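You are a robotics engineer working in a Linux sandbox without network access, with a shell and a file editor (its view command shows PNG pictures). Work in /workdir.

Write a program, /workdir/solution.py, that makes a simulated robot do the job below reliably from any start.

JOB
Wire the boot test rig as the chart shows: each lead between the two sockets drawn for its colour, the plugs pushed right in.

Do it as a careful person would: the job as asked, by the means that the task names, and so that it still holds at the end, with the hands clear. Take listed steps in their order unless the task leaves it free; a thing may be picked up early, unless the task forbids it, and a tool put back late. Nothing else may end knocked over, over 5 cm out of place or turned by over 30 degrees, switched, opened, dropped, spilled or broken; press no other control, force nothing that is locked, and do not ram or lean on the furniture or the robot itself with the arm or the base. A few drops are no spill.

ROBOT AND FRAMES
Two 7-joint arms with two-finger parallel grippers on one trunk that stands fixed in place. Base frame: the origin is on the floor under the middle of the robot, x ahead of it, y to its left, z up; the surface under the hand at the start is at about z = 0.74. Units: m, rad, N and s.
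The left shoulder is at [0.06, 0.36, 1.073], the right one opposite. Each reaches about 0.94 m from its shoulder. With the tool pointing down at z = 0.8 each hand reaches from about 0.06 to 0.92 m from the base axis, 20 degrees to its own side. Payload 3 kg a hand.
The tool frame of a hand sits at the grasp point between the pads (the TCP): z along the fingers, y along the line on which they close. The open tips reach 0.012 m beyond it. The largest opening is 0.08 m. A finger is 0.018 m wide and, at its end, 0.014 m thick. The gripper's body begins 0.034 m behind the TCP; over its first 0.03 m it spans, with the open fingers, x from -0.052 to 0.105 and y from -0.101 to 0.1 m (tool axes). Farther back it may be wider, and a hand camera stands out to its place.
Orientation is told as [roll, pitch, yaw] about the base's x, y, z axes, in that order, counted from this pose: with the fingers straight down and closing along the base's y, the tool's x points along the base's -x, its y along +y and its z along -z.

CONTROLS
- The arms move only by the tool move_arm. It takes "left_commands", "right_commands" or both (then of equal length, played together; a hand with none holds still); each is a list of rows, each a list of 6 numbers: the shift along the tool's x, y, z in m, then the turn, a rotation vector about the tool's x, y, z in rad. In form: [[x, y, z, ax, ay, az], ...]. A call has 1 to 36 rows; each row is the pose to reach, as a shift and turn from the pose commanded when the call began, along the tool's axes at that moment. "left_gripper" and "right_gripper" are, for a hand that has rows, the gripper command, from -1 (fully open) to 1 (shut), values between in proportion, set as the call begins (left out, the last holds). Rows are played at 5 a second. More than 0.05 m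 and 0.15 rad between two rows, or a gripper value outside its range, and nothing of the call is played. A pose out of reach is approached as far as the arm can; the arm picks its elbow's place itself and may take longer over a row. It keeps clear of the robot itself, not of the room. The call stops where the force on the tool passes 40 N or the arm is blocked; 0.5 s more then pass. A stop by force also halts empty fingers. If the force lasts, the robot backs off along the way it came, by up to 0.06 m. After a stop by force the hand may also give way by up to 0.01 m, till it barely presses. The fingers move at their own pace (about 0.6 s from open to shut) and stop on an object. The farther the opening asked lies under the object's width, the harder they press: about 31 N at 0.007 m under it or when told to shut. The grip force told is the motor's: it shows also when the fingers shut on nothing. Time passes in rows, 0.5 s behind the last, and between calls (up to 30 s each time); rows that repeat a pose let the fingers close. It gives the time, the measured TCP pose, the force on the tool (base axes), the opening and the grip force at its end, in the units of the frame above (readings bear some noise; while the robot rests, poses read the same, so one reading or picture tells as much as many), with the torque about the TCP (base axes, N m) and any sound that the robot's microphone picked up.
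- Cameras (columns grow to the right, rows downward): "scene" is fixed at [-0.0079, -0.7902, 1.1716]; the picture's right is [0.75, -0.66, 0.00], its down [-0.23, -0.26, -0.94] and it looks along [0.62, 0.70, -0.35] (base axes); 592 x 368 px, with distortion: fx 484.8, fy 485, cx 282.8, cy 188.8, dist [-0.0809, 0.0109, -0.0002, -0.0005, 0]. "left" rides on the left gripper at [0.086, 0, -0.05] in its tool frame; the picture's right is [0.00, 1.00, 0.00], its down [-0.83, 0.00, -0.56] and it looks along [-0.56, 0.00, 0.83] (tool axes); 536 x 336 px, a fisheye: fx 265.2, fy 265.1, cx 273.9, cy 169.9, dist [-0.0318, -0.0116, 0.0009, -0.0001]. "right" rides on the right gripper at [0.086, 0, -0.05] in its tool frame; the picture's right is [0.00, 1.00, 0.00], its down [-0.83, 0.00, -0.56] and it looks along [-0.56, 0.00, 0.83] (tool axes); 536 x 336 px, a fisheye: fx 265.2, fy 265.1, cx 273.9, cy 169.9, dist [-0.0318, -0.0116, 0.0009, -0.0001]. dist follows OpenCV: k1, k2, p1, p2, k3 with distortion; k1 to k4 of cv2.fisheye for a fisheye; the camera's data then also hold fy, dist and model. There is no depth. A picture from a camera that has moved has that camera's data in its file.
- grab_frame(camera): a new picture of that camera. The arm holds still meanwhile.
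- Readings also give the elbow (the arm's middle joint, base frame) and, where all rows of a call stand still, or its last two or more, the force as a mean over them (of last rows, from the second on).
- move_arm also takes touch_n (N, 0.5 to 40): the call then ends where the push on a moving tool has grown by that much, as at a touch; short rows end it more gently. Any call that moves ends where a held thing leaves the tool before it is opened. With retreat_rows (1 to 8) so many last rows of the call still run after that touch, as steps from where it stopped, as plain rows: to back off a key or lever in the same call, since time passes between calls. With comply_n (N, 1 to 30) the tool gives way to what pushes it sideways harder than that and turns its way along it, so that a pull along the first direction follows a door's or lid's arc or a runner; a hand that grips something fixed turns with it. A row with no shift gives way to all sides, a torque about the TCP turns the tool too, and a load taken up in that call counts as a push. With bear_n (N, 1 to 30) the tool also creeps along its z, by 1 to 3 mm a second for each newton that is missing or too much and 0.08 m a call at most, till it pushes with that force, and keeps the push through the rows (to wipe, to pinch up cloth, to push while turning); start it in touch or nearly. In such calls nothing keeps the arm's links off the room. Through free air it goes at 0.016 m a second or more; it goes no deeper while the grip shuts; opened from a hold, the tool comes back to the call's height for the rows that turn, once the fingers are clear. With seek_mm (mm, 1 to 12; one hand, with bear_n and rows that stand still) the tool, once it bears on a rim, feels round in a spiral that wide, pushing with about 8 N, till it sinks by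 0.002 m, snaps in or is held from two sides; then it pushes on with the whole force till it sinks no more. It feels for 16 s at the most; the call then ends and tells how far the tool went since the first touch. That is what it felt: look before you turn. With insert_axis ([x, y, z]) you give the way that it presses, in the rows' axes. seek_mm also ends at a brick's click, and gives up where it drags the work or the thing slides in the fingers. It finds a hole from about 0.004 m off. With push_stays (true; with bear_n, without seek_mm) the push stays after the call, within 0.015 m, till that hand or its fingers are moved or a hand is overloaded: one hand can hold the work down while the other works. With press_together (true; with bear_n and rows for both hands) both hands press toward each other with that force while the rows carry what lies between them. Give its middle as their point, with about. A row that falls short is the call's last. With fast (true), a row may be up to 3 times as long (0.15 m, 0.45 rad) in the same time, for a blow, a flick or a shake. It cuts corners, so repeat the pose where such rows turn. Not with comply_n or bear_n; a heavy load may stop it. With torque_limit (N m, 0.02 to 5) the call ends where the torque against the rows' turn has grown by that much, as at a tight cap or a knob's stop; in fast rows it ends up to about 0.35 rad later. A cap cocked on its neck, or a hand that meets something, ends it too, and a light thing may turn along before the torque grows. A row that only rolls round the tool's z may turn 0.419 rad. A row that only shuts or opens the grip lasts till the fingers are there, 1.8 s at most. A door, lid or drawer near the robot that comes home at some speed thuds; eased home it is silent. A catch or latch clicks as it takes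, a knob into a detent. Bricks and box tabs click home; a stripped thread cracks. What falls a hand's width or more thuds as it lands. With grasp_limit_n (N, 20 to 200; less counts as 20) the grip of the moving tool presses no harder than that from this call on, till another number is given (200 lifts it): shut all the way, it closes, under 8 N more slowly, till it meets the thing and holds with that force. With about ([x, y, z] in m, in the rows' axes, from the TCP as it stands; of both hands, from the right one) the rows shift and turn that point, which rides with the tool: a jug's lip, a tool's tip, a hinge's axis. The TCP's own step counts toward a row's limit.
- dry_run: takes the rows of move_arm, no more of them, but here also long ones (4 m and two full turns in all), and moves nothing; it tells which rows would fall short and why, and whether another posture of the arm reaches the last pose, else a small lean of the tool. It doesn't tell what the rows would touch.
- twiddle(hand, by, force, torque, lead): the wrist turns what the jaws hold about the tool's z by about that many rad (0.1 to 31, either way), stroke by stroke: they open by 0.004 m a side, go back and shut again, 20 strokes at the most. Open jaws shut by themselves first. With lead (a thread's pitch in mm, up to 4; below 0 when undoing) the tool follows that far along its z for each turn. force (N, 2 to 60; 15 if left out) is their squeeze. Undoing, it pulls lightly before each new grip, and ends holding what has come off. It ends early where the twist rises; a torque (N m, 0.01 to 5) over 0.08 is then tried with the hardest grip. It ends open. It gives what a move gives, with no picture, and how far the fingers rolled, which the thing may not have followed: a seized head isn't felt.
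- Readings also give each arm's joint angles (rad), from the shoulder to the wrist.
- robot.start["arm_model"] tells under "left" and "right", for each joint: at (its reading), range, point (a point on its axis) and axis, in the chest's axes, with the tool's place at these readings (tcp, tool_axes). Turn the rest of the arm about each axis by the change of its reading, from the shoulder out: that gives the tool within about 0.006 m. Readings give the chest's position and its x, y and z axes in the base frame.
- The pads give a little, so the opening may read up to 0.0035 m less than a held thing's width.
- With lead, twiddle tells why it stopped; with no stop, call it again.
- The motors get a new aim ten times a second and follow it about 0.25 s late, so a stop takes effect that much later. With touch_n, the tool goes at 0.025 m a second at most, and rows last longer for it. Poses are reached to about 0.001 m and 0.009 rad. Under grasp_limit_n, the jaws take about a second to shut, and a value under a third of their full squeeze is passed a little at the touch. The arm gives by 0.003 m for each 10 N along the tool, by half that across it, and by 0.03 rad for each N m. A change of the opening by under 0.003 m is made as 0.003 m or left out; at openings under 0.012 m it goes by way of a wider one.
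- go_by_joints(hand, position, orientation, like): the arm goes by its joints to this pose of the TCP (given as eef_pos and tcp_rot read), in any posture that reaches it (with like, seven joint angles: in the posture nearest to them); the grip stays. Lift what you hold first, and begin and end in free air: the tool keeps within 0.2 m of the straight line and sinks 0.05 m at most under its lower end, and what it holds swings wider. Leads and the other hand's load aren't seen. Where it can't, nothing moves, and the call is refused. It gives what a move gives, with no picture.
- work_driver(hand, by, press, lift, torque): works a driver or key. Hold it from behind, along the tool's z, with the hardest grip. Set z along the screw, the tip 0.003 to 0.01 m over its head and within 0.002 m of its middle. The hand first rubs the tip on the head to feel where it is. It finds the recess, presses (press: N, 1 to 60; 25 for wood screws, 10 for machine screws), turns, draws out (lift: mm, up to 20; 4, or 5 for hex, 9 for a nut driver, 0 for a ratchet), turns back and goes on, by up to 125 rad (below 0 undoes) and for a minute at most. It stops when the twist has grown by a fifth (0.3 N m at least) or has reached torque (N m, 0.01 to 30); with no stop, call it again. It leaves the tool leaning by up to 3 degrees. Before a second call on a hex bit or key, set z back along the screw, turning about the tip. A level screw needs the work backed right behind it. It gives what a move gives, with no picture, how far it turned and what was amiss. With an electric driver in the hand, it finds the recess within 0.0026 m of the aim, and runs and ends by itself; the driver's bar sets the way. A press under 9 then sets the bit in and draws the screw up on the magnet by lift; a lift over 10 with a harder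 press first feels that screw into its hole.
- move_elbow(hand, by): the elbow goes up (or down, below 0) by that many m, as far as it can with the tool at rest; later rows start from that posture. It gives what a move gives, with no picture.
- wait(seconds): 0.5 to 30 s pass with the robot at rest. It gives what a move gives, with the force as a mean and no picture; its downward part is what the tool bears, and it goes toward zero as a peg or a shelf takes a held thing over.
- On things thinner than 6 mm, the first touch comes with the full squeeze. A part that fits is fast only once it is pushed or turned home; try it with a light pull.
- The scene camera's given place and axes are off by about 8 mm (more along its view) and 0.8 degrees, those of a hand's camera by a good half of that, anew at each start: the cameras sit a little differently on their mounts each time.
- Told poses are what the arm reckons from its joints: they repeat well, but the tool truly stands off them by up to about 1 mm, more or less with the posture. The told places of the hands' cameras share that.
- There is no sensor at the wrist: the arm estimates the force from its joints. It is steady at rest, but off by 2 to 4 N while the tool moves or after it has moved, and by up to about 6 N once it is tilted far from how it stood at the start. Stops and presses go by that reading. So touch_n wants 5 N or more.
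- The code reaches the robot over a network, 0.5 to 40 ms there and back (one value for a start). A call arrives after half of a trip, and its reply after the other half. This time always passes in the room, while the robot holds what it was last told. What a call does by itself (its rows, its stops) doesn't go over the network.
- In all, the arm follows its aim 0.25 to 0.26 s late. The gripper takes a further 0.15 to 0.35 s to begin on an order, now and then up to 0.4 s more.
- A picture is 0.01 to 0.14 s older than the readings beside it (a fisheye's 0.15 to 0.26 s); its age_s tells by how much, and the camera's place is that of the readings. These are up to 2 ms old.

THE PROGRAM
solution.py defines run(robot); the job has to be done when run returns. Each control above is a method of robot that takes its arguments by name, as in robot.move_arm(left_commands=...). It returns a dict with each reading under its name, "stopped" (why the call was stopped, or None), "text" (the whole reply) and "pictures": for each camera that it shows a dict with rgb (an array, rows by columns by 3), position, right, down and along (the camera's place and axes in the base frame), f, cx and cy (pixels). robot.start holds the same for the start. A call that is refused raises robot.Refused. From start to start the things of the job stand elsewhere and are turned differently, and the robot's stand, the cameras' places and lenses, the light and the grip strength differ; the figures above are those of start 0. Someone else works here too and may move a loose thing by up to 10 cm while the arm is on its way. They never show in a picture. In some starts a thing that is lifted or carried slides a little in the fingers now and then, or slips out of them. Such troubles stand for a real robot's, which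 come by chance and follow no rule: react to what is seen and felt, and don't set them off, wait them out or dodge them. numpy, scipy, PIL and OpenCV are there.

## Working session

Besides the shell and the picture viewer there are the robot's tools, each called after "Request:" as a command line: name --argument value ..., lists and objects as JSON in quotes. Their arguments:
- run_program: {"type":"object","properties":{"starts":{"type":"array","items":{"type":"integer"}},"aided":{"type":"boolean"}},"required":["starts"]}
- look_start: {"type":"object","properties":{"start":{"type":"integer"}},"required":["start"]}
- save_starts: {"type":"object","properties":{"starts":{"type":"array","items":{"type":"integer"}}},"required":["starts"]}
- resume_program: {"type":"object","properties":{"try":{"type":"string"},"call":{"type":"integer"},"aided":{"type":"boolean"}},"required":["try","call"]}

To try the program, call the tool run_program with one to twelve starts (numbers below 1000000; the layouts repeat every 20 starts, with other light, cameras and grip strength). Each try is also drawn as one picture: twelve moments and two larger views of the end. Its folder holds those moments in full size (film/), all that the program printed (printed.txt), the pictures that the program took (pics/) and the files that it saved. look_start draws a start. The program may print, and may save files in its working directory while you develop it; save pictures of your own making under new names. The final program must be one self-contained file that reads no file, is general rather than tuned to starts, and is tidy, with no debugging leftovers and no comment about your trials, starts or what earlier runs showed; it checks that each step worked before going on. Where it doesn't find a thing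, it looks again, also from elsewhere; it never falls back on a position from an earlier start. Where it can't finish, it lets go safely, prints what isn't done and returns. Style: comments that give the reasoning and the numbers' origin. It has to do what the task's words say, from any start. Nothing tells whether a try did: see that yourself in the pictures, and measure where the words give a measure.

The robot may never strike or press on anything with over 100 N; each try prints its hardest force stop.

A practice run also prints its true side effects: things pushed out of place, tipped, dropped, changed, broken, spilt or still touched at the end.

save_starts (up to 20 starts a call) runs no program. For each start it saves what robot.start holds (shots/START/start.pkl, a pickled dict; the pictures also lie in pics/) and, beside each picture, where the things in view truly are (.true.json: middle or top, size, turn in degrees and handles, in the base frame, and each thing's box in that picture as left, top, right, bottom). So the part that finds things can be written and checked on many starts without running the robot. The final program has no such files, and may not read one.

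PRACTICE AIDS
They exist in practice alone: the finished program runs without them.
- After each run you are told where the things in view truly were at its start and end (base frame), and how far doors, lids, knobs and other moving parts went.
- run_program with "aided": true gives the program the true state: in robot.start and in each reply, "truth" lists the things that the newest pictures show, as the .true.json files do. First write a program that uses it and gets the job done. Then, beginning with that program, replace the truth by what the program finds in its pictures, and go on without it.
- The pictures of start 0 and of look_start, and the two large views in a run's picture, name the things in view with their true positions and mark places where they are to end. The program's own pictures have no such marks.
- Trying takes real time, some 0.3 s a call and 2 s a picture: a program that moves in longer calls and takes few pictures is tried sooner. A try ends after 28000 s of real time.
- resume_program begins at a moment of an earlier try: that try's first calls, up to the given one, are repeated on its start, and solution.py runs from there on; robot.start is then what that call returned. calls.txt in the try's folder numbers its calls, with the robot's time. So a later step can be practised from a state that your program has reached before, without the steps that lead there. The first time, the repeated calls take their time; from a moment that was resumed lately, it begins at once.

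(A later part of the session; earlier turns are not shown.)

View /workdir/v/a.png

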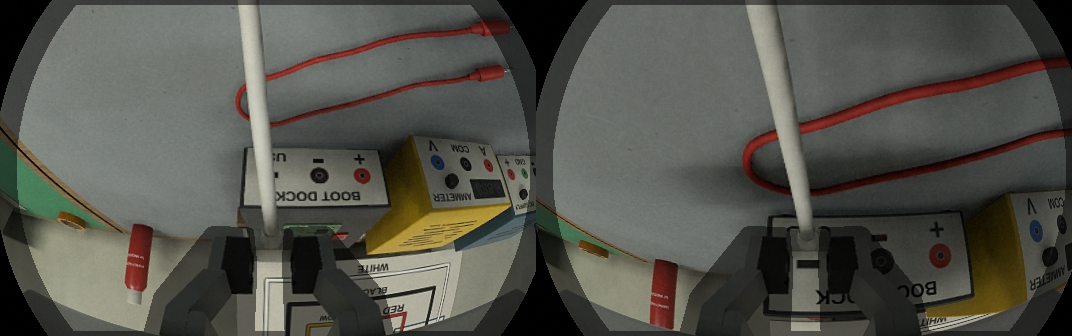

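```bash
cd /workdir && cat dev/mk.sh && wc -l src/*.py && cat src/a_facts.py src/b_rig.py
```

```text
#!/bin/bash
# mk.sh [final]
cd /workdir; python - "$@" <<'P'
import glob,sys
s='\n'.join(open(f).read().rstrip('\n')+'\n' for f in sorted(glob.glob('src/*.py')))
if 'final' not in sys.argv: s+=open('dev/hook.py').read()
open('solution.py','w').write(s); compile(s,'s','exec')
P
wc -l solution.py
  146 src/a_facts.py
  298 src/b_rig.py
  236 src/c_map.py
  162 src/d_hand.py
   97 src/e_plan.py
  367 src/f_job.py
 1306 total
"""Wires the boot test rig: four leads, eight plugs, three instruments.

The hand cameras are first calibrated on the instruments' front panels. Then,
plug by plug: find it from above, grip it with the fingers leaning toward its
tip, push it into its socket till it snaps, and look whether it sits flush.
A plug that can't be gripped where it lies is raked or towed to a free place.
"""
from collections import namedtuple
from itertools import islice

import cv2
import numpy as np
from scipy.optimize import least_squares, minimize
from scipy.spatial.transform import Rotation

UP = np.array([0.0, 0.0, 1.0])
TABLE_Z = 0.74  # the told height of the bench; the calibration refines it

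# ----------------------------------------------------------------------------
# The rig. Lengths are in m, measured in rectified close-up pictures.
# ----------------------------------------------------------------------------

# The chart, with each lead's left socket first. Black and red lie next to the
# panels, where the other leads would cover them, so they are wired first.
CHART = {
    "black": (("supply", "-"), ("dock", "-")),
    "red": (("supply", "+"), ("ammeter", "A")),
    "yellow": (("ammeter", "COM"), ("dock", "+")),
    "white": (("supply", "USB"), ("dock", "USB")),
}

# Paint, as red, green and blue relative to the light grey of a panel.
LIGHT, DARK = (1.0, 1.0, 1.0), (0.15, 0.15, 0.15)
RED, GREEN, BLUE = (1.0, 0.2, 0.2), (0.2, 0.7, 0.3), (0.15, 0.35, 1.0)

SOCKET_HEIGHT = 0.034
CASE_DEPTH = 0.160
# A mark on a panel: its middle (right of the panel's middle, over the bench) and size.
Mark = namedtuple("Mark", "right up width height round paint")
Case = namedtuple("Case", "width height paint knob marks")


def ring(right, paint):
    return Mark(right, SOCKET_HEIGHT, 0.017, 0.017, True, paint)


def slot(right):
    return Mark(right, SOCKET_HEIGHT, 0.0135, 0.006, False, DARK)


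def display(right, up):
    return Mark(right, up, 0.061, 0.022, False, DARK)


CASES = {
    "supply": Case(0.160, 0.095, (0.4, 0.6, 0.75), (0.046, 0.064), {
        "USB": slot(-0.057), "-": ring(-0.019, DARK), "GND": ring(0.019, GREEN),
        "+": ring(0.057, RED), "display": display(-0.040, 0.073)}),
    "ammeter": Case(0.135, 0.085, (1.5, 1.15, 0.2), (0.035, 0.055), {
        "A": ring(-0.042, RED), "COM": ring(0.0, DARK), "V": ring(0.042, BLUE),
        "display": display(-0.0275, 0.063)}),
    "dock": Case(0.140, 0.068, (0.35, 0.35, 0.35), None, {
        "+": ring(-0.044, RED), "-": ring(-0.002, DARK), "USB": slot(0.043)}),
}

# A plug is a metal pin, a body, and a tapered sleeve from which the cable runs.
Shape = namedtuple("Shape", "pin length width height")
BANANA = Shape(0.016, 0.030, 0.012, 0.012)
USB = Shape(0.008, 0.028, 0.016, 0.008)
SLEEVE = 0.009
SHAPES = {"black": BANANA, "red": BANANA, "yellow": BANANA, "white": USB}
CABLE_LENGTHS = {"black": 0.58, "red": 0.40, "yellow": 0.40, "white": 0.58}

# ----------------------------------------------------------------------------
# The gripper, in tool axes.
# ----------------------------------------------------------------------------

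CAMERA = np.array([0.086, 0.0, -0.05])
CAMERA_AXES = np.array([[0.0, 1.0, 0.0], [-0.83, 0.0, -0.56], [-0.56, 0.0, 0.83]])  # right, down, along
FINGER_TIP, FINGER_WIDTH, FINGER_THICKNESS = 0.012, 0.018, 0.014
FULL_OPENING = 0.08
# Boxes (x from, x to, half of y, z from, z to) round the body, the block on its
# back, the camera and the wrist: the told spans, split up after a side view.
HAND_BOXES = ((-0.020, 0.020, 0.101, -0.065, -0.034), (-0.031, 0.031, 0.106, -0.135, -0.065),
              (-0.052, -0.028, 0.017, -0.082, -0.046), (0.070, 0.105, 0.014, -0.086, -0.051),
              (-0.050, 0.050, 0.050, -0.210, -0.100))

# Leaning the fingers 25 degrees toward the plug's tip lifts the block 9 mm over
# the supply at a socket, and keeps the camera 2 cm over the bench at the grip.
LEAN = np.radians(25)
# From the front of the plug's body back to the TCP: the pads lie wholly on the
# body, and the finger tips stay 8 mm off the panel when the plug is home.
GRIP_BACK = 0.021
SIDE_GAP = 0.0045  # pad to plug before closing: three times the error of a sighting


class Setback(Exception):
    """A step didn't work; the job looks again and retries."""


def heading(yaw):
    return np.array([np.cos(yaw), np.sin(yaw), 0.0])


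def turned(yaw):
    """Axes ahead, left and up of something that heads this way."""
    c, s = np.cos(yaw), np.sin(yaw)
    return np.array([[c, -s, 0.0], [s, c, 0.0], [0.0, 0.0, 1.0]])


def tool_axes(yaw, lean):
    """The fingers lean from straight down toward the heading; the camera is behind them."""
    c, s = np.cos(lean), np.sin(lean)
    return turned(yaw) @ np.array([[-c, 0.0, s], [0.0, 1.0, 0.0], [-s, 0.0, -c]])


def wrapped(angle):
    return (angle + np.pi) % (2 * np.pi) - np.pi


def tip_drop(lean):
    """How far the lowest edge of the leaning fingers is under the TCP."""
    return FINGER_TIP * np.cos(lean) + FINGER_WIDTH / 2 * abs(np.sin(lean))


def ramp(values, zero, one):
    return np.clip((values - zero) / (one - zero), 0.0, 1.0).astype(np.float32)


def lattice(*spans, step):
    """Points that fill a box, borders included, at most a step apart."""
    ticks = [np.linspace(a, b, int(np.ceil((b - a) / step - 1e-6)) + 1) for a, b in spans]
    return np.stack(np.meshgrid(*ticks, indexing="ij"), -1).reshape(-1, len(spans))



def finger_points(opening):
    """Points on each of the two fingers: its tip, and its thicker root."""
    inner = opening / 2
    finger = np.vstack([lattice((-0.01, 0.01), (inner, inner + FINGER_THICKNESS), (-0.007, FINGER_TIP), step=0.007),
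                        lattice((-0.011, 0.011), (inner, inner + 0.027), (-0.034, -0.018), step=0.01)])
    return finger, finger * [1, -1, 1]


def disc(radius):
    return cv2.getStructuringElement(cv2.MORPH_ELLIPSE, (2 * radius + 1, 2 * radius + 1))

# ----------------------------------------------------------------------------
# Pictures, and where the instruments stand.
# ----------------------------------------------------------------------------

class View:
    """A picture of a hand camera. mount is that camera's shift and turn from its told pose."""

    def __init__(self, picture, mount, opening):
        self.lens = picture
        self.rgb = picture["rgb"].astype(np.float32)
        self.mount = mount
        self.told_place = np.array(picture["position"], float)
        self.told_axes = np.array([picture[k] for k in ("right", "down", "along")], float)
        self.opening = opening
        self.mask = self.mask_for = None

    def place(self):
        return self.told_place + self.mount[:3] @ self.told_axes

    def local(self, points, mount):
        told = (points - self.told_place) @ self.told_axes.T
        return (told - mount[:3]) @ Rotation.from_rotvec(mount[3:]).as_matrix()

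    def pixels(self, points, mount=None):
        """The cv2.fisheye model."""
        local = self.local(points, self.mount if mount is None else mount)
        radius = np.hypot(local[..., 0], local[..., 1]) + 1e-12
        angle = np.arctan2(radius, local[..., 2])
        bent = angle * np.polyval([*self.lens["dist"][3::-1], 1.0], angle ** 2)
        focal = np.array([self.lens["f"], self.lens["fy"]])
        return local[..., :2] * (bent / radius)[..., None] * focal + [self.lens["cx"], self.lens["cy"]]

    def colours(self, grid):
        """The picture resampled at a two-dimensional grid of points."""
        return cv2.remap(self.rgb, self.pixels(grid).astype(np.float32), None, cv2.INTER_LINEAR)

    def print_at(self, grid, cell):
        """Dark on light detail up to 4 mm thick, rid of shadows; 0 where the grid is out of sight."""
        shade = cv2.GaussianBlur(np.log(self.colours(grid).min(2) + 8.0), (0, 0), 0.7)
        return np.tanh(4 * (shade - cv2.GaussianBlur(shade, (0, 0), 0.004 / cell))) * self.sees(grid)

    def sees(self, points):
        """Which of a two-dimensional grid of points are in the picture, and not behind the gripper."""
        clear = cv2.remap(self.clear_part(), self.pixels(points).astype(np.float32), None, cv2.INTER_NEAREST)
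        local = self.local(points, self.mount)
        return (clear > 0) & (local[..., 1] < 0.75 * local[..., 2])  # the gripper's body begins at 0.9

    def clear_part(self):
        """The picture's lit circle, whose radius is half its width, less the fingers."""
        if self.mask_for != tuple(self.mount):
            self.mask_for = tuple(self.mount)
            mask = np.zeros(self.rgb.shape[:2], np.uint8)
            cv2.circle(mask, (int(self.lens["cx"]), int(self.lens["cy"])), int(0.49 * mask.shape[1]), 1, -1)
            for finger in finger_points(self.opening):
                pixels = self.pixels(self.told_place + (finger - CAMERA) @ CAMERA_AXES.T @ self.told_axes)
                cv2.fillConvexPoly(mask, cv2.convexHull(pixels.astype(np.int32)), 0)
            self.mask = cv2.erode(mask, disc(5), borderValue=0)
        return self.mask


def mark_outside(mark, right, up):
    """The distance outside a mark's outline (below zero inside), from its middle's offsets."""
    if mark.round:
        return np.hypot(right, up) - mark.width / 2
    return np.maximum(abs(right) - mark.width / 2, abs(up) - mark.height / 2)


def peak_offset(before, peak, after):
    """Where the parabola through three samples has its top."""
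    return (before - after) / (2 * (before - 2 * peak + after) - 1e-9)


def panel_points(pose, table_z, right, up, out=0.0):
    """Points on or before a panel; pose is its middle's x and y and the heading into it."""
    right, up, out = np.broadcast_arrays(right, up, out)
    return np.stack([-out, -right, up], -1) @ turned(pose[2]).T + [pose[0], pose[1], table_z]


# The print of a panel, in cells of two sizes.
Face = namedtuple("Face", "clearness coarse fine")
COARSE, FINE = 0.002, 0.001


def face_grid(name, pose, table_z, cell, spare=0.0):
    """Points that cover a panel, and so much beside it."""
    case = CASES[name]
    half = int(case.width / 2 / cell) + int(round(spare / cell))
    return panel_points(pose, table_z, *np.meshgrid(np.arange(-half, half + 1) * cell, np.arange(0.004, case.height, cell)))


class Rig:
    """The three instruments, the bench's height, and which sockets hold a plug."""

    def __init__(self):
        self.table_z = TABLE_Z
        self.poses = {}
        self.levels = {}  # the bench's height as last seen at each one: the arm's error changes with its posture
        self.faces = {}
        self.filled = set()

    def point(self, name, right, up, out=0.0):
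        return panel_points(self.poses[name], self.levels.get(name, self.table_z), right, up, out)

    def mouth(self, socket):
        """A socket's middle and the heading into it."""
        name, label = socket
        return self.point(name, CASES[name].marks[label].right, SOCKET_HEIGHT), self.poses[name][2]

    def front(self):
        """The middle of the row on the bench, and its mean heading."""
        x, y, yaw = np.mean(list(self.poses.values()), axis=0)
        return np.array([x, y, self.table_z]), yaw

    def nearest_heading(self, point):
        return min(self.poses.values(), key=lambda pose: np.linalg.norm(pose[:2] - point[:2]))[2]

    def search(self, view, name):
        """Slides a painted model of an instrument over the bench; says whether it fits anywhere."""
        case, cell, pad = CASES[name], 0.003, 50
        # Rows of samples across the panel, and one across the lid 4 cm behind it.
        levels = [(up, 0.0) for up in (0.026, SOCKET_HEIGHT, 0.046, 0.063, 0.073) if up < case.height - 0.004]
        levels.append((case.height, -0.04))
        rights = np.arange(-case.width / 2 + 0.005, case.width / 2 - 0.004, 0.005)
        model = np.tile(LIGHT, (len(levels), len(rights), 1))
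        for row, (up, _) in zip(model, levels):
            for mark in case.marks.values():
                inside = ramp(mark_outside(mark, rights - mark.right, up - mark.up), 0.003, -0.003)
                row += inside[:, None] * (np.array(mark.paint) - LIGHT)
        model[-1] = case.paint
        model -= model.mean()
        model = (model / np.linalg.norm(model)).astype(np.float32)

        camera = view.place()
        xs = camera[0] + np.arange(0.08 - pad * cell, 0.50 + pad * cell, cell)
        ys = camera[1] + np.arange(-0.45 - pad * cell, 0.45 + pad * cell, cell)
        plane = np.stack(np.meshgrid(xs, ys, [self.table_z], indexing="ij"), -1)[:, :, 0]
        layers = [view.colours(plane + up * UP) for up, _ in levels]
        sums = [np.dstack([layer.sum(2), (layer ** 2).sum(2)]) for layer in layers]
        rows, columns = len(xs) - 2 * pad, len(ys) - 2 * pad
        best, pose = 0.0, None
        for yaw in np.radians(np.arange(-36, 37, 4)):
            match = np.zeros((rows, columns), np.float32)
            moments = np.zeros((rows, columns, 2), np.float32)
            for layer, total, paints, (_, out) in zip(layers, sums, model, levels):
                shifts = np.rint(panel_points((0, 0, yaw), 0, rights, 0, out) / cell).astype(int) + pad
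                for (i, j, _), paint in zip(shifts, paints):
                    match += cv2.transform(layer[i:i + rows, j:j + columns], paint[None])
                    moments += total[i:i + rows, j:j + columns]
            spread = moments[..., 1] - moments[..., 0] ** 2 / model.size
            score = match / np.sqrt(spread + 25 * model.size)  # 5 grey levels of grain
            i, j = np.unravel_index(score.argmax(), score.shape)
            if score[i, j] > best:
                best, pose = score[i, j], np.array([xs[i + pad], ys[j + pad], yaw])
        if best > 0.7:
            self.poses[name] = pose
        return best > 0.7

    def sight_mark(self, view, name, mark, reach):
        """The pixel of a mark's middle, looked for within reach of its expected place, or None."""
        cell = 0.0005
        middle = self.point(name, mark.right, mark.up)
        ray = middle - view.place()
        distance = np.linalg.norm(ray)
        # Too small or too foreshortened marks are not measured.
        if distance > 0.5 or ray @ heading(self.poses[name][2]) < 0.35 * distance:
            return None
        spare = int(reach / cell)
        half = [int((size / 2 + 0.0025) / cell) + spare for size in (mark.width, mark.height)]
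        right, up = np.meshgrid(*[np.arange(-n, n + 1) * cell for n in half])
        grid = self.point(name, mark.right + right, mark.up + up)
        if not view.sees(grid[spare:-spare:4, spare:-spare:4]).all():
            return None
        # Every mark is dark in at least one colour channel, the panel in none.
        template = ramp(mark_outside(mark, right, up), -0.0006, 0.0006)[spare:-spare, spare:-spare]
        score = cv2.matchTemplate(view.colours(grid).min(2), template, cv2.TM_CCOEFF_NORMED)
        i, j = np.unravel_index(score.argmax(), score.shape)
        if score[i, j] < 0.75 or min(i, j) == 0 or max(i, j) == 2 * spare:
            return None
        right = (j - spare + peak_offset(*score[i, j - 1:j + 2])) * cell
        up = (i - spare + peak_offset(*score[i - 1:i + 2, j])) * cell
        return view.pixels(self.point(name, mark.right + right, mark.up + up))

    def sight_panel(self, view, name, reach):
        """Rows of (right, up, pixel column, pixel row) for the marks in sight."""
        sighted = [(mark, self.sight_mark(view, name, mark, reach)) for mark in CASES[name].marks.values()]
        return np.array([(m.right, m.up, *pixel) for m, pixel in sighted if pixel is not None]).reshape(-1, 4)

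    def calibrate(self, views, mount):
        """Fits one camera's mount, the instruments and the bench's height to pictures from many sides.

        The told mount is some 5 mm off, more than a socket forgives. Returns the median miss in px.
        """
        names = list(self.poses)
        for reach in (0.014, 0.006, 0.003):
            seen = [(view, k, self.sight_panel(view, name, reach)) for view in views for k, name in enumerate(names)]
            seen = [entry for entry in seen if len(entry[2])]
            if sum(len(marks) for _, _, marks in seen) < 12:
                return np.inf
            start = np.r_[mount, self.table_z, np.ravel([self.poses[name] for name in names])]
            expected = np.r_[np.zeros(6), TABLE_Z, start[7:]]
            spread = np.r_[[0.005] * 3, [0.01] * 3, 0.001, [0.02, 0.02, 0.1] * len(names)]

            def misses(x):
                pixels = [view.pixels(panel_points(x[7 + 3 * k:], x[6], marks[:, 0], marks[:, 1]), x[:6]) - marks[:, 2:]
                          for view, k, marks in seen]
                return np.r_[np.concatenate(pixels).ravel(), 0.5 * (x - expected) / spread]

            fit = least_squares(misses, start, loss="cauchy", f_scale=3.0 if reach > 0.01 else 0.7, x_scale=spread)
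            mount[:], self.table_z = fit.x[:6], fit.x[6]
            self.poses.update(zip(names, fit.x[7:].reshape(-1, 3)))
        return np.median(abs(fit.fun[:-len(start)]))

    def learn_faces(self, views):
        """Keeps the clearest picture of each panel: its print stays in view when plugs hide the sockets."""
        for name, pose in self.poses.items():
            grid = face_grid(name, pose, self.table_z, 0.01)
            for view in views:
                area = cv2.contourArea(cv2.convexHull(view.pixels(grid).reshape(-1, 2).astype(np.float32)))
                clearness = area * view.sees(grid).mean() ** 4
                if name not in self.faces or clearness > self.faces[name].clearness:
                    self.faces[name] = Face(clearness, *[view.print_at(face_grid(name, pose, self.table_z, cell), cell)
                                                         for cell in (COARSE, FINE)])

    def follow(self, view, name):
        """Updates the pose of an instrument, which slides under a push or may be moved; says whether it was seen."""
        for reach, turns in ((0.03, (-5, 0, 5)), (0.12, range(-25, 26, 5))):
            likeness, pose, level = self._fit_face(view, name, self._slide_face(view, name, reach, turns))
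            if likeness > 0.45:  # a match gives 0.6 to 0.95, a wrong place up to 0.35
                self.poses[name], self.levels[name] = pose, level
                return True
        return False

    def _slide_face(self, view, name, reach, turns):
        """The pose within reach at which the panel's print fits best."""
        x, y, yaw = best_pose = self.poses[name]
        best = 0.0
        for way in yaw + np.radians(turns):
            for ahead in np.arange(-reach, reach + COARSE, 1.5 * COARSE):
                pose = np.r_[[x, y] + ahead * heading(way)[:2], way]
                strip = view.print_at(face_grid(name, pose, self.table_z, COARSE, reach), COARSE)
                score = cv2.matchTemplate(strip, self.faces[name].coarse, cv2.TM_CCORR)[0]
                if score.max() > best:
                    right = (score.argmax() - len(score) // 2) * COARSE
                    best, best_pose = score.max(), np.r_[panel_points(pose, 0, right, 0)[:2], way]
        return best_pose

    def _fit_face(self, view, name, pose):
        """Refines a pose and the level under it; returns the correlation too."""
        face = self.faces[name].fine
        # The last step is along the line of sight, where only the print's size changes.
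        sight = panel_points(pose, self.table_z, 0.0, SOCKET_HEIGHT) - view.place()
        steps = np.diag([0.001, 0.001, 0.02, 0.0])
        steps[3, [0, 1, 3]] = 0.004 * sight / np.linalg.norm(sight)
        start = np.r_[pose, self.table_z]

        def unlikeness(change):
            *place, level = start + change @ steps
            seen = view.print_at(face_grid(name, place, level, FINE), FINE)
            likeness = (seen * face).sum() / (np.linalg.norm(seen) * np.linalg.norm(face[seen != 0]) + 1e-9)
            return 0.003 * ((level - self.table_z) / 0.002) ** 2 - likeness * min(1.0, 3 * (seen != 0).mean())

        fit = minimize(unlikeness, np.zeros(4), method="Nelder-Mead",
                       options={"initial_simplex": np.vstack([np.zeros(4), np.eye(4)]), "xatol": 0.03, "fatol": 1e-3})
        found = start + fit.x @ steps
        return -fit.fun, found[:3], found[3]

    def blocks(self):
        """Boxes (instrument, right from, to, out from, to, height) round cases, knobs and fitted plugs."""
        for name, case in CASES.items():
            yield name, -case.width / 2, case.width / 2, -CASE_DEPTH, 0.0, case.height
            if case.knob:
                yield name, case.knob[0] - 0.008, case.knob[0] + 0.008, 0.0, 0.013, case.knob[1] + 0.008
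        for name, label in self.filled:
            right = CASES[name].marks[label].right
            yield name, right - 0.007, right + 0.007, 0.0, 0.038, SOCKET_HEIGHT + 0.005

    def clearance(self, points):
        """The least distance of these points from the blocks."""
        least = np.inf
        for name, right0, right1, out0, out1, height in self.blocks():
            ahead, left, up = ((points - self.point(name, 0.0, 0.0)) @ turned(self.poses[name][2])).T
            gaps = np.maximum([np.maximum(right0 + left, -left - right1),
                               np.maximum(out0 + ahead, -ahead - out1), up - height], 0.0)
            least = min(least, np.sqrt((gaps ** 2).sum(0).min()))
        return least

    def hand_clearance(self, pose, opening):
        return self.clearance(pose[:3] + np.vstack([HAND_POINTS, *finger_points(opening)]) @ tool_axes(*pose[3:]).T)


def box_skin(x0, x1, half_y, z0, z1):
    points = lattice((x0, x1), (-half_y, half_y), (z0, z1), step=0.01)
    return points[np.isclose(points, [x0, -half_y, z1]).any(1) | np.isclose(points, [x1, half_y, z1]).any(1)]


HAND_POINTS = np.vstack([box_skin(*box) for box in HAND_BOXES])
```

```bash
cd /workdir && cat src/c_map.py src/d_hand.py src/e_plan.py
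```

```text
# ----------------------------------------------------------------------------
# The leads on the bench.
# ----------------------------------------------------------------------------

# middle: of the body, on the bench; yaw: where the pin points; cable: points along it, from the body on.
Plug = namedtuple("Plug", "colour middle yaw score cable")


def outline_weights(shape):
    """Points (ahead, left) round a plug's middle, weighted for its colour (+) or against it (-)."""
    front, side = shape.length / 2, shape.width / 2
    # The USB shell may shine as white as its body; a pin is too thin to matter.
    beyond = shape.pin + 0.001 if shape is USB else 0.0008
    patches = (((-front + 0.0008, front - 0.0008), (0.001, side - 0.0008), 0.75),
               ((-front - SLEEVE, -front - 0.001), (0.0008, 0.0016), 0.15),
               ((-front - SLEEVE - 0.008, -front - SLEEVE), (0.0005, 0.0005), 0.10),
               ((-front, front), (side + 0.001, side + 0.003), -0.35),
               ((-front - 0.007, -front - 0.0008), (0.0046, side + 0.001), -0.30),
               ((front + beyond, front + beyond + 0.006), (0.001, side), -0.35))
    points, weights = [], []
    for ahead, left, weight in patches:
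        half = lattice(ahead, left, step=0.002)
        points += [half, half * [1, -1]]
        weights += [weight / (2 * len(half))] * (2 * len(half))
    return np.vstack(points), np.array(weights, np.float32)


def placed(points, poses):
    """Points (ahead, left) set down at each pose (x, y, yaw): poses by points by 2."""
    poses = np.atleast_2d(poses)[:, None]
    c, s = np.cos(poses[..., 2]), np.sin(poses[..., 2])
    return np.stack([poses[..., 0] + c * points[:, 0] - s * points[:, 1],
                     poses[..., 1] + s * points[:, 0] + c * points[:, 1]], -1)


class BenchMap:
    """A picture laid flat on the bench, 1 mm a cell, and how surely each cell shows each lead."""

    CELL = 0.001

    def __init__(self, view, rig, middle, half_x, half_y):
        self.rig = rig
        self.corner = middle[:2] - [half_x, half_y]
        xs, ys = (np.arange(0, 2 * half, self.CELL) + start for half, start in zip((half_x, half_y), self.corner))
        level = rig.table_z + 0.005  # the plugs' axes are 4 and 6 mm high
        grid = np.stack(np.meshgrid(xs, ys, [level], indexing="ij"), -1)[:, :, 0]
        self.seen = view.sees(grid) & ~self._hidden(view.place(), level, grid.shape[:2])
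        rgb = cv2.GaussianBlur(view.colours(grid), (0, 0), 0.6) + 1.0

        # The strip before the panels is surely bench: its grey takes out the colour cast.
        front, yaw = rig.front()
        out = (front - grid) @ heading(yaw)
        strip = self.seen & (out > 0.02) & (out < 0.25)
        if strip.sum() < 1000:
            raise Setback("too little of the bench is in view")
        rgb /= np.median(rgb[strip], axis=0)
        red, green, blue = np.moveaxis(rgb, 2, 0)
        light = rgb.mean(2)
        tint = (rgb.max(2) - rgb.min(2)) / (light + 0.15)
        grey = self.seen & (tint < 0.2) & (light > 0.55)
        self.bench = self._bench(grey) & self.seen

        # Shadows and vignetting: compare each cell with the bare bench round it.
        bare = grey & self.bench
        for blur in (25, 10):
            weight = bare.astype(np.float32)
            around = ((cv2.GaussianBlur(light * weight, (0, 0), blur) + 1e-3)
                      / (cv2.GaussianBlur(weight, (0, 0), blur) + 1e-3))
            bare = grey & self.bench & (abs(light / around - 1) < 0.17)
        contrast = light / around

        # The limits lie midway between each lead and its nearest rival: the wooden
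        # rim (18 mm wide) for red and yellow, shadows for black, the bench for white.
        self.open_top = self.seen & (out > -0.005) & (cv2.dilate(self.bench.astype(np.uint8), disc(15)) > 0)
        redness, yellowness = (red - green) / (red + green), (green - blue) / (green + blue)
        yellowness += 0.1 * (cv2.erode(self.bench.astype(np.uint8), disc(3)) > 0)  # no wood there
        self.paint = {
            "red": ramp(redness, 0.24, 0.42) * self.seen,
            "yellow": ramp(yellowness, 0.29, 0.50) * ramp(redness, 0.34, 0.24) * ramp(red / around, 0.6, 0.9) * self.seen,
            "black": ramp(contrast, 0.66, 0.44) * ramp(tint, 0.35, 0.22) * self.seen,
            "white": ramp(contrast, 1.10, 1.26) * ramp(tint, 0.40, 0.25) * self.seen,
        }
        # A thin cable blurs into the bench, but on the bench any tint gives it away.
        self.tinted = self.bench & (tint > 0.33)

    def _cells(self, points):
        return ((points[..., :2] - self.corner) / self.CELL)[..., ::-1]

    def _hidden(self, camera, level, shape):
        """Where the instruments and their plugs cover the bench, with 3 mm to spare."""
        mask = np.zeros(shape, np.uint8)
        for name, right0, right1, out0, out1, height in self.rig.blocks():
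            low = SOCKET_HEIGHT - 0.007 if out1 > 0 else 0.0
            corners = self.rig.point(name, *np.meshgrid([right0, right1], [low, height], [out0, out1])).reshape(-1, 3)
            drop = np.maximum(camera[2] - corners[:, 2:], 0.01)
            shadow = camera + (corners - camera) * (camera[2] - level) / drop
            cv2.fillConvexPoly(mask, cv2.convexHull(np.rint(self._cells(shadow)).astype(np.int32)), 1)
        return cv2.dilate(mask, disc(3)) > 0

    @staticmethod
    def _bench(grey):
        """The convex hull of the largest grey area, once the cables across it are bridged."""
        solid = cv2.morphologyEx(grey.astype(np.uint8), cv2.MORPH_OPEN, disc(4))
        solid = cv2.morphologyEx(solid, cv2.MORPH_CLOSE, disc(7))
        outlines, _ = cv2.findContours(solid, cv2.RETR_EXTERNAL, cv2.CHAIN_APPROX_SIMPLE)
        if not outlines:
            raise Setback("the bench is not in view")
        return cv2.fillConvexPoly(np.zeros_like(solid), cv2.convexHull(max(outlines, key=cv2.contourArea)), 1) > 0

    def read(self, layer, points):
        """A layer's values at a two-dimensional array of points; 0 off the map."""
        cells = self._cells(points).astype(np.float32)
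        layer = layer.astype(np.float32, copy=False)
        return np.vstack([cv2.remap(layer, cells[k:k + 30000], None, cv2.INTER_LINEAR)  # remap's size limit
                          for k in range(0, len(cells), 30000)])

    def plugs(self, colour):
        """The loose plugs of a colour, the surest first."""
        paint = self.paint[colour]
        points, weights = outline_weights(SHAPES[colour])

        def scores(poses):
            return self.read(paint, placed(points, poses)) @ weights

        # Only a plug's body, not a 4 mm cable, fills a 7 mm square.
        thick = ((cv2.blur(paint, (7, 7)) > 0.75) & self.open_top).astype(np.uint8)
        count, labels = cv2.connectedComponents(cv2.dilate(thick, disc(3)))
        yaws = np.radians(np.arange(0, 360, 10))
        found = []
        for label in range(1, count):
            spots = np.argwhere(labels[::3, ::3] == label) * 3 * self.CELL + self.corner
            if not 12 < len(spots) < 1500:
                continue
            poses = np.c_[np.repeat(spots, len(yaws), axis=0), np.tile(yaws, len(spots))]
            rough = scores(poses)
            for _ in range(2):  # a lead's two plugs may lie side by side
                if rough.max() < 0.35:
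                    break
                first = poses[rough.argmax()]
                both_ways = [self._settle(colour, scores, first + [0, 0, turn]) for turn in (0, np.pi)]
                found.append(max(both_ways, key=lambda plug: plug.score))
                rough[np.linalg.norm(poses[:, :2] - first[:2], axis=1) < 0.010] = 0
        kept = []
        for plug in sorted(found, key=lambda plug: -plug.score):
            if plug.score > 0.62 and not any(self._overlap(plug, other) for other in kept):
                kept.append(plug)
        return kept

    @staticmethod
    def _overlap(plug, other):
        ahead, left, _ = (plug.middle - other.middle) @ turned(other.yaw)
        return abs(ahead) < 0.026 and abs(left) < 0.010

    def _settle(self, colour, scores, pose):
        """Refines a pose; a cable that leaves the rear end tells the plug's direction."""
        scale = np.array([0.002, 0.002, 0.1])
        fit = minimize(lambda x: -scores(pose + x * scale)[0], np.zeros(3), method="Nelder-Mead",
                       options={"initial_simplex": np.vstack([np.zeros(3), np.eye(3)]), "xatol": 0.03})
        x, y, yaw = pose + fit.x * scale
        middle = np.array([x, y, self.rig.table_z])
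        cable = self._trace(colour, middle, yaw)
        bonus = 0.15 * np.clip((len(cable) - 7) / 4, 0, 1)  # a pin ends after 7 points at most
        return Plug(colour, middle, wrapped(yaw), bonus - fit.fun, cable)

    def _trace(self, colour, middle, yaw):
        """Follows the cable for up to 20 cm in 5 mm steps, also under a crossing one."""
        step = 0.005
        reach = SHAPES[colour].length / 2 + SLEEVE
        path = [middle - heading(yaw) * back for back in np.arange(0, reach, step)]
        probe = np.c_[np.arange(0.003, 0.016, 0.001), np.zeros(13)]
        bends = np.radians(np.arange(-30, 31, 3))
        way, sure = yaw + np.pi, len(path)
        while len(path) < 40 and len(path) < sure + 4:
            poses = np.c_[np.tile(path[-1][:2], (len(bends), 1)), way + bends]
            support = self.read(self.paint[colour], placed(probe, poses)).mean(1) - 0.15 * abs(bends)
            way += bends[support.argmax()]
            path.append(path[-1] + step * heading(way))
            if self.read(self.paint[colour], path[-1][None, None])[0, 0] > 0.3:
                sure = len(path)
        return np.array(path[:sure])

    def _cover(self, plug, points):
        """The cells of a plug and of so many points of its cable, with 3 mm for blur and shadows."""
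        shape = SHAPES[plug.colour]
        mask = np.zeros(self.seen.shape, np.uint8)
        front, side = shape.length / 2 + 0.003, shape.width / 2 + 0.003
        body = placed(np.array([(-front, -side), (-front, side), (front, side), (front, -side)]),
                      (*plug.middle[:2], plug.yaw))
        cv2.fillConvexPoly(mask, np.rint(self._cells(body[0])).astype(np.int32), 1)
        tip = plug.middle + heading(plug.yaw) * (shape.length / 2 + shape.pin)
        for line, width in ((plug.cable[:points], 0.012), ([plug.middle, tip], 2 * side if shape is USB else 0.01)):
            cv2.polylines(mask, [np.rint(self._cells(np.array(line))).astype(np.int32)], False, 1, int(width / self.CELL))
        return mask > 0

    def free_room(self, plug=None, points=0):
        """Each cell's distance from anything but so many points of this plug and its cable."""
        taken = (self.tinted | (sum(self.paint.values()) > 0.6)) & self.open_top
        if points:
            taken &= ~self._cover(plug, points)
            for colour in {"red", "yellow"} - {plug.colour}:
                taken |= self.paint[colour] > 0.7
        # Specks of grain or dirt are no obstacles.
        _, labels, stats, _ = cv2.connectedComponentsWithStats(taken.astype(np.uint8))
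        taken &= stats[labels, cv2.CC_STAT_AREA] > 20
        return cv2.distanceTransform((~taken).astype(np.uint8), cv2.DIST_L2, 5) * self.CELL


def plug_gap(view, rig, socket, colour):
    """How far a plug stands out of its socket, by its body's rear shoulder; None if none is there."""
    shape, (name, label) = SHAPES[colour], socket
    cell = 0.0005
    outs = np.arange(0.008, shape.length + shape.pin + 0.012, cell)
    sides = np.arange(-0.015, 0.0151, cell)
    out, side = np.meshgrid(outs, sides, indexing="ij")
    rgb = view.colours(rig.point(name, CASES[name].marks[label].right + side, SOCKET_HEIGHT, out))
    bench = np.median(view.colours(rig.point(name, side * 5, 0.0, out + 0.03)), axis=(0, 1))
    red, green, blue = np.moveaxis((rgb + 1.0) / bench, 2, 0)
    paint = {"red": 2 * (red - green) / (red + green), "yellow": 2 * (green - blue) / (green + blue),
             "black": -np.log(np.maximum(red, blue)), "white": np.log(np.minimum(red, blue))}[colour]

    def strip(inner, outer, sign):
        return paint[:, (sign * sides >= inner) & (sign * sides <= outer)].mean(1)

    # Beside the sleeve, the body's colour ends in a step; the rest of the body stands out from its flanks.
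    window = int(0.004 / cell)
    step = np.r_[-np.ones(window), 0, np.ones(window)] / window
    steps = sum(np.convolve(strip(0.0038, shape.width / 2 - 0.0005, sign), step, "valid") for sign in (-1, 1)) / 2
    flanks = np.minimum(*[strip(shape.width / 2 + 0.003, 0.015, sign) for sign in (-1, 1)])
    core = paint[:, abs(sides) < shape.width / 2 - 0.001].mean(1)
    first = int((shape.length - 0.005 - outs[window]) / cell)
    k = first + steps[first:].argmax()
    if steps[k] < 0.1 or np.median((core - flanks)[k + window - int(0.012 / cell):k + window]) < 0.18:
        return None
    return outs[k + window] - shape.length


# ----------------------------------------------------------------------------
# The arms. A pose is (x, y, z, yaw, lean) of the TCP.
# ----------------------------------------------------------------------------

TRAVEL_HEIGHT = 0.135  # of the TCP: all of the hand then passes 2 cm over the supply
TOUCH = 10.0  # N; the force reading is up to 6 N off in a moving, tilted hand
LIGHT_TOUCH = 6.0  # N; enough at 5 mm/s, and too little to slide an instrument
CREEP = 0.005  # m a row: the 0.025 m/s that a call with touch_n goes at most
GIVE = 0.00035  # m by which the arm gives to 1 N along a plug or the fingers


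def raised(pose, by):
    return pose + [0, 0, by, 0, 0]


def advanced(pose, by):
    return pose + np.r_[by * heading(pose[3]), 0, 0]


class Hand:
    """One arm, its gripper and its camera."""

    def __init__(self, robot, side, rig):
        self.robot, self.side, self.rig = robot, side, rig
        self.sign = 1 if side == "left" else -1
        self.mount = np.zeros(6)
        self.reply = robot.start
        self.yaw = 0.0  # counted on through whole turns, as the wrist winds up
        self.snapped = False

    def reading(self, name):
        return np.array(self.reply[f"{self.side}_{name}"])

    def axes(self):
        return Rotation.from_euler("xyz", self.reading("tcp_rot")).as_matrix() @ tool_axes(0, 0)

    def pose(self):
        _, left, fingers = self.axes().T
        yaw = self.yaw + wrapped(np.arctan2(-left[0], left[1]) - self.yaw)
        return np.r_[self.reading("eef_pos"), yaw, np.arctan2(fingers @ heading(yaw), -fingers[2])]

    def wound(self, pose):
        """The same pose, its yaw nearest to the middle of the wrist's range."""
        middle = np.arctan2(pose[1] - 0.36 * self.sign, pose[0] - 0.06) - self.sign * np.pi / 4
        return np.r_[pose[:3], middle + wrapped(pose[3] - middle), pose[4]]

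    def track(self, goals, step, turn):
        """(place, axes, yaw) for each row from the measured pose through the goals."""
        now = self.pose()
        roll = Rotation.from_matrix(tool_axes(*now[3:]).T @ self.axes()).as_rotvec()
        track = []
        for goal in goals:
            way = goal - now
            count = 1 + int(max(np.linalg.norm(way[:3]) / step, (np.linalg.norm(way[3:]) + np.linalg.norm(roll)) / turn))
            for share in np.arange(1, count + 1) / count:
                pose = now + share * way
                track.append((pose[:3], tool_axes(*pose[3:]) @ Rotation.from_rotvec((1 - share) * roll).as_matrix(), pose[3]))
            now, roll = goal, np.zeros(3)
        return track

    def rows(self, track, place, axes):
        return {f"{self.side}_commands": [
            np.r_[(to - place) @ axes, Rotation.from_matrix(axes.T @ turned_to).as_rotvec()].tolist()
            for to, turned_to, _ in track]}

    def play(self, **arguments):
        """One call of move_arm; returns why it stopped, or None."""
        self.reply = self.robot.move_arm(**arguments)
        self.snapped |= "snap" in str(self.reply.get("heard"))
        return self.reply["stopped"]

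    def move(self, *goals, step=0.04, rest=0, **options):
        """Goes through the goals and rests so many rows; returns why it stopped, or None."""
        track = self.track(goals, step, 3 * step if step > 0.03 else 0.1)
        track += track[-1:] * rest
        place, axes = self.reading("eef_pos"), self.axes()
        while track:
            size = 36 if abs(track[:36][-1][2] - self.yaw) < 2.5 else 20  # a call turns by less than half a turn
            part, track = track[:size], track[size:]
            stopped = self.play(**self.rows(part, place, axes), **options)
            place, axes, self.yaw = part[-1]
            if not stopped and np.linalg.norm(self.reading("eef_pos") - place) > 0.012:
                stopped = "out of reach"
            if stopped:
                return stopped
        return None

    def go(self, *goals, **options):
        stopped = self.move(*goals, **options)
        if stopped:
            raise Setback(f"the {self.side} hand stopped: {stopped}")

    def hold_still(self, rows, **options):
        return self.play(**{f"{self.side}_commands": [[0.0] * 6] * rows}, **options)

    def shove(self, shift, rows, **options):
        """Shifts the commanded pose, so that a push that is already on stays on."""
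        steps = np.arange(1, rows + 1)[:, None] / rows * np.r_[shift @ self.axes(), 0, 0, 0]
        return self.play(**{f"{self.side}_commands": steps.tolist()}, **options)

    def push(self, way):
        """The force with which the hand pushes that way."""
        return -self.reading("wrist_force") @ way

    def ease(self, way):
        """Takes back a push, all but the 3 N that the reading may be off, so that the hand won't spring."""
        if self.push(way) > 5.0:
            self.shove(-way * (self.push(way) - 3.0) * GIVE, 2)

    def fingers(self, opening):
        """The argument of move_arm for this opening."""
        return {f"{self.side}_gripper": float(1 - 2 * opening / FULL_OPENING)}

    def set_opening(self, opening):
        """Moves the fingers, which take up to 1.3 s, and returns their opening."""
        self.hold_still(4, **self.fingers(opening))
        return float(self.reading("gripper_width"))

    def over(self, pose):
        """The pose, raised to the travelling height if it is lower."""
        return raised(pose, max(0.0, self.rig.table_z + TRAVEL_HEIGHT - pose[2]))

    def way_over(self, goal):
        """Straight up, which is always clear, and across to over the goal."""
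        return [self.over(self.pose()), self.over(self.wound(goal))]

    def reaches(self, *goals):
        """Whether the arm gets to each of these poses in turn, by way of the travelling height."""
        way = [self.over(self.pose())]
        for goal in map(self.wound, goals):
            way += [self.over(goal), goal, self.over(goal)]
        rows = self.rows(self.track(way[:-1], 0.3, 0.9), self.reading("eef_pos"), self.axes())
        try:
            return "every row is in reach" in self.robot.dry_run(**rows)["text"]
        except self.robot.Refused:
            return False

    def view(self):
        picture = self.robot.grab_frame(camera=self.side)["pictures"][self.side]
        return View(picture, self.mount, float(self.reading("gripper_width")))

    def look_from(self, camera, yaw, lean, **options):
        """A picture from there, or from as near as the arm gets. Two rows of rest outlast its age."""
        goal = np.r_[camera - tool_axes(yaw, lean) @ CAMERA, yaw, lean]
        if self.move(*self.way_over(goal), rest=2, **options):
            self.hold_still(2)
        return self.view()

    def park(self):
        """Goes aside, and into a middling posture: the elbow wanders during long work."""
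        aside = np.array([0.38, 0.6 * self.sign, 1.03, 0.0, 0.0])
        self.move(self.over(self.pose()))
        # Toward the trunk first: a stretched arm can't rise.
        self.move(self.pose() + [min(0.0, 0.5 - self.pose()[0]), 0, 0, 0, 0], aside)
        if max(abs(self.reading("joint angles")[[2, 4]])) > 0.7:
            try:
                self.reply = self.robot.go_by_joints(hand=self.side, position=aside[:3].tolist(), orientation=[0.0] * 3,
                                                     like=[-0.6, -0.4, 0.0, 2.6, 0.0, 1.0, -0.6])
                self.yaw = 0.0
            except self.robot.Refused:
                pass

# ----------------------------------------------------------------------------
# Where the fingers can go.
# ----------------------------------------------------------------------------

HAND_GAP = 0.006  # hand to instrument: three times the error of their poses
CABLE_WIDTH = 0.004


def opening_for(width):
    return width + 2 * SIDE_GAP


def on_bench(place, yaw, lean):
    """The pose with the finger tips on a place on the bench."""
    return np.r_[place + UP * tip_drop(lean), yaw, lean]


def grip_pose(plug):
    return advanced(on_bench(plug.middle, plug.yaw, LEAN), SHAPES[plug.colour].length / 2 - GRIP_BACK)


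def grip_clearance(rig, plug):
    return rig.hand_clearance(grip_pose(plug), opening_for(SHAPES[plug.colour].width))


def pinch_ground(width):
    """Points (ahead, left) that two open fingers stand on or sweep."""
    half = opening_for(width) / 2 + FINGER_THICKNESS
    return lattice((-0.01, 0.01), (-half, half), step=0.002)


def grip_ground(shape):
    """The same for a plug's grip, with its front half: a cable over that would be carried along."""
    front = lattice((0.0, shape.length / 2 + shape.pin / 2), (-shape.width / 2 - 0.005, shape.width / 2 + 0.005), step=0.002)
    return np.vstack([pinch_ground(shape.width) - [0.001, 0.0], front])


def grip_room(bench, plug):
    """How near anything else comes to the grip; under 1 mm it is in the way."""
    ground = placed(grip_ground(SHAPES[plug.colour]), (*plug.middle[:2], plug.yaw))
    return bench.read(bench.free_room(plug, 10), ground).min()


def pinches(bench, plug):
    """(pose, opening, distance from the plug) wherever its body or cable can be pinched, the nearest first."""
    for k in (0, *range(7, min(len(plug.cable) - 2, 31))):
        along = plug.cable[k - 2] - plug.cable[k + 2] if k else heading(plug.yaw)
        place, yaw = plug.cable[k], np.arctan2(along[1], along[0])
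        width = CABLE_WIDTH if k else SHAPES[plug.colour].width
        ground = placed(pinch_ground(width), (*place[:2], yaw))
        if bench.read(bench.free_room(plug, k + 10), ground).min() < 0.001 or not bench.read(bench.open_top, ground).all():
            continue
        for turn, lean in ((0.0, 0.0), (np.pi, 0.0), (0.0, LEAN), (np.pi, LEAN)):
            pose = advanced(on_bench(place, yaw + turn, lean), -FINGER_TIP * np.sin(lean))
            if bench.rig.hand_clearance(pose, opening_for(width)) > HAND_GAP:
                yield pose, opening_for(width), k * 0.005


def rakes(bench, plug):
    """(start, end) of strokes with shut fingers that draw a plug away from the panels."""
    rig = bench.rig
    yaw = rig.nearest_heading(plug.middle)
    room = bench.free_room(plug, 0)
    sole = lattice((-0.009, 0.009), (-FINGER_THICKNESS, FINGER_THICKNESS), step=0.002)
    body = plug.middle + lattice((-1, 1), step=0.2) * heading(plug.yaw) * SHAPES[plug.colour].length / 2
    # Behind the body's middle, the stroke also turns the pin toward the panels.
    for k in (3, 4, 5, 2, 6, 8, 10, 12, 0):
        for beyond in (0.020, 0.025, 0.030) if k < len(plug.cable) else ():
            place = plug.cable[k] + beyond * heading(yaw)
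            ground = placed(sole, (*place[:2], yaw))
            to_body = np.linalg.norm(ground[0][:, None] - body[:, :2], axis=2).min() - SHAPES[plug.colour].width / 2
            if min(bench.read(room, ground).min(), to_body) < 0.003:
                continue
            for lean in (0.0, LEAN):
                start = advanced(on_bench(place, yaw, lean), -FINGER_TIP * np.sin(lean))
                # Half the hand's width and 3 cm: from there a plug can be gripped at any heading.
                short = 0.131 - rig.clearance(plug.cable[k][None])
                end = advanced(start, -np.clip(short, 0.02, 0.07) - (beyond - 0.013))
                if all(rig.hand_clearance(pose, 0.0) > HAND_GAP for pose in np.linspace(start, end, 4)):
                    yield start, end


def resting_place(bench, colour, socket, behind=0.0):
    """The freest place before a socket to lay a plug down, with so much bench behind it."""
    mouth, yaw = bench.rig.mouth(socket)
    spots = np.array([(out, left, turn) for turn in np.linspace(-0.6, 0.6, 5)
                      for out, left in lattice((0.08, max(0.08, 0.21 - behind)), (-0.15, 0.15), step=0.01)])
    poses = np.c_[placed(spots[:, :2] * [-1, 1], (*mouth[:2], yaw))[0], yaw + spots[:, 2]]
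    room = bench.read(bench.free_room() * bench.bench, placed(grip_ground(SHAPES[colour])[::3], poses)).min(1)
    # Room beyond 2 cm is of no use; 10 cm of way count as much as 8 mm of it.
    worth = np.minimum(room, 0.02) - 0.08 * np.hypot(spots[:, 0] - 0.12, spots[:, 1]) - 0.004 * abs(spots[:, 2])
    for x, y, way in poses[np.argsort(-worth)]:
        plug = Plug(colour, np.array([x, y, bench.rig.table_z]), way, 0.0, None)
        if grip_clearance(bench.rig, plug) > 3 * HAND_GAP:
            return plug
    raise Setback("there is no place to lay the plug down")
```

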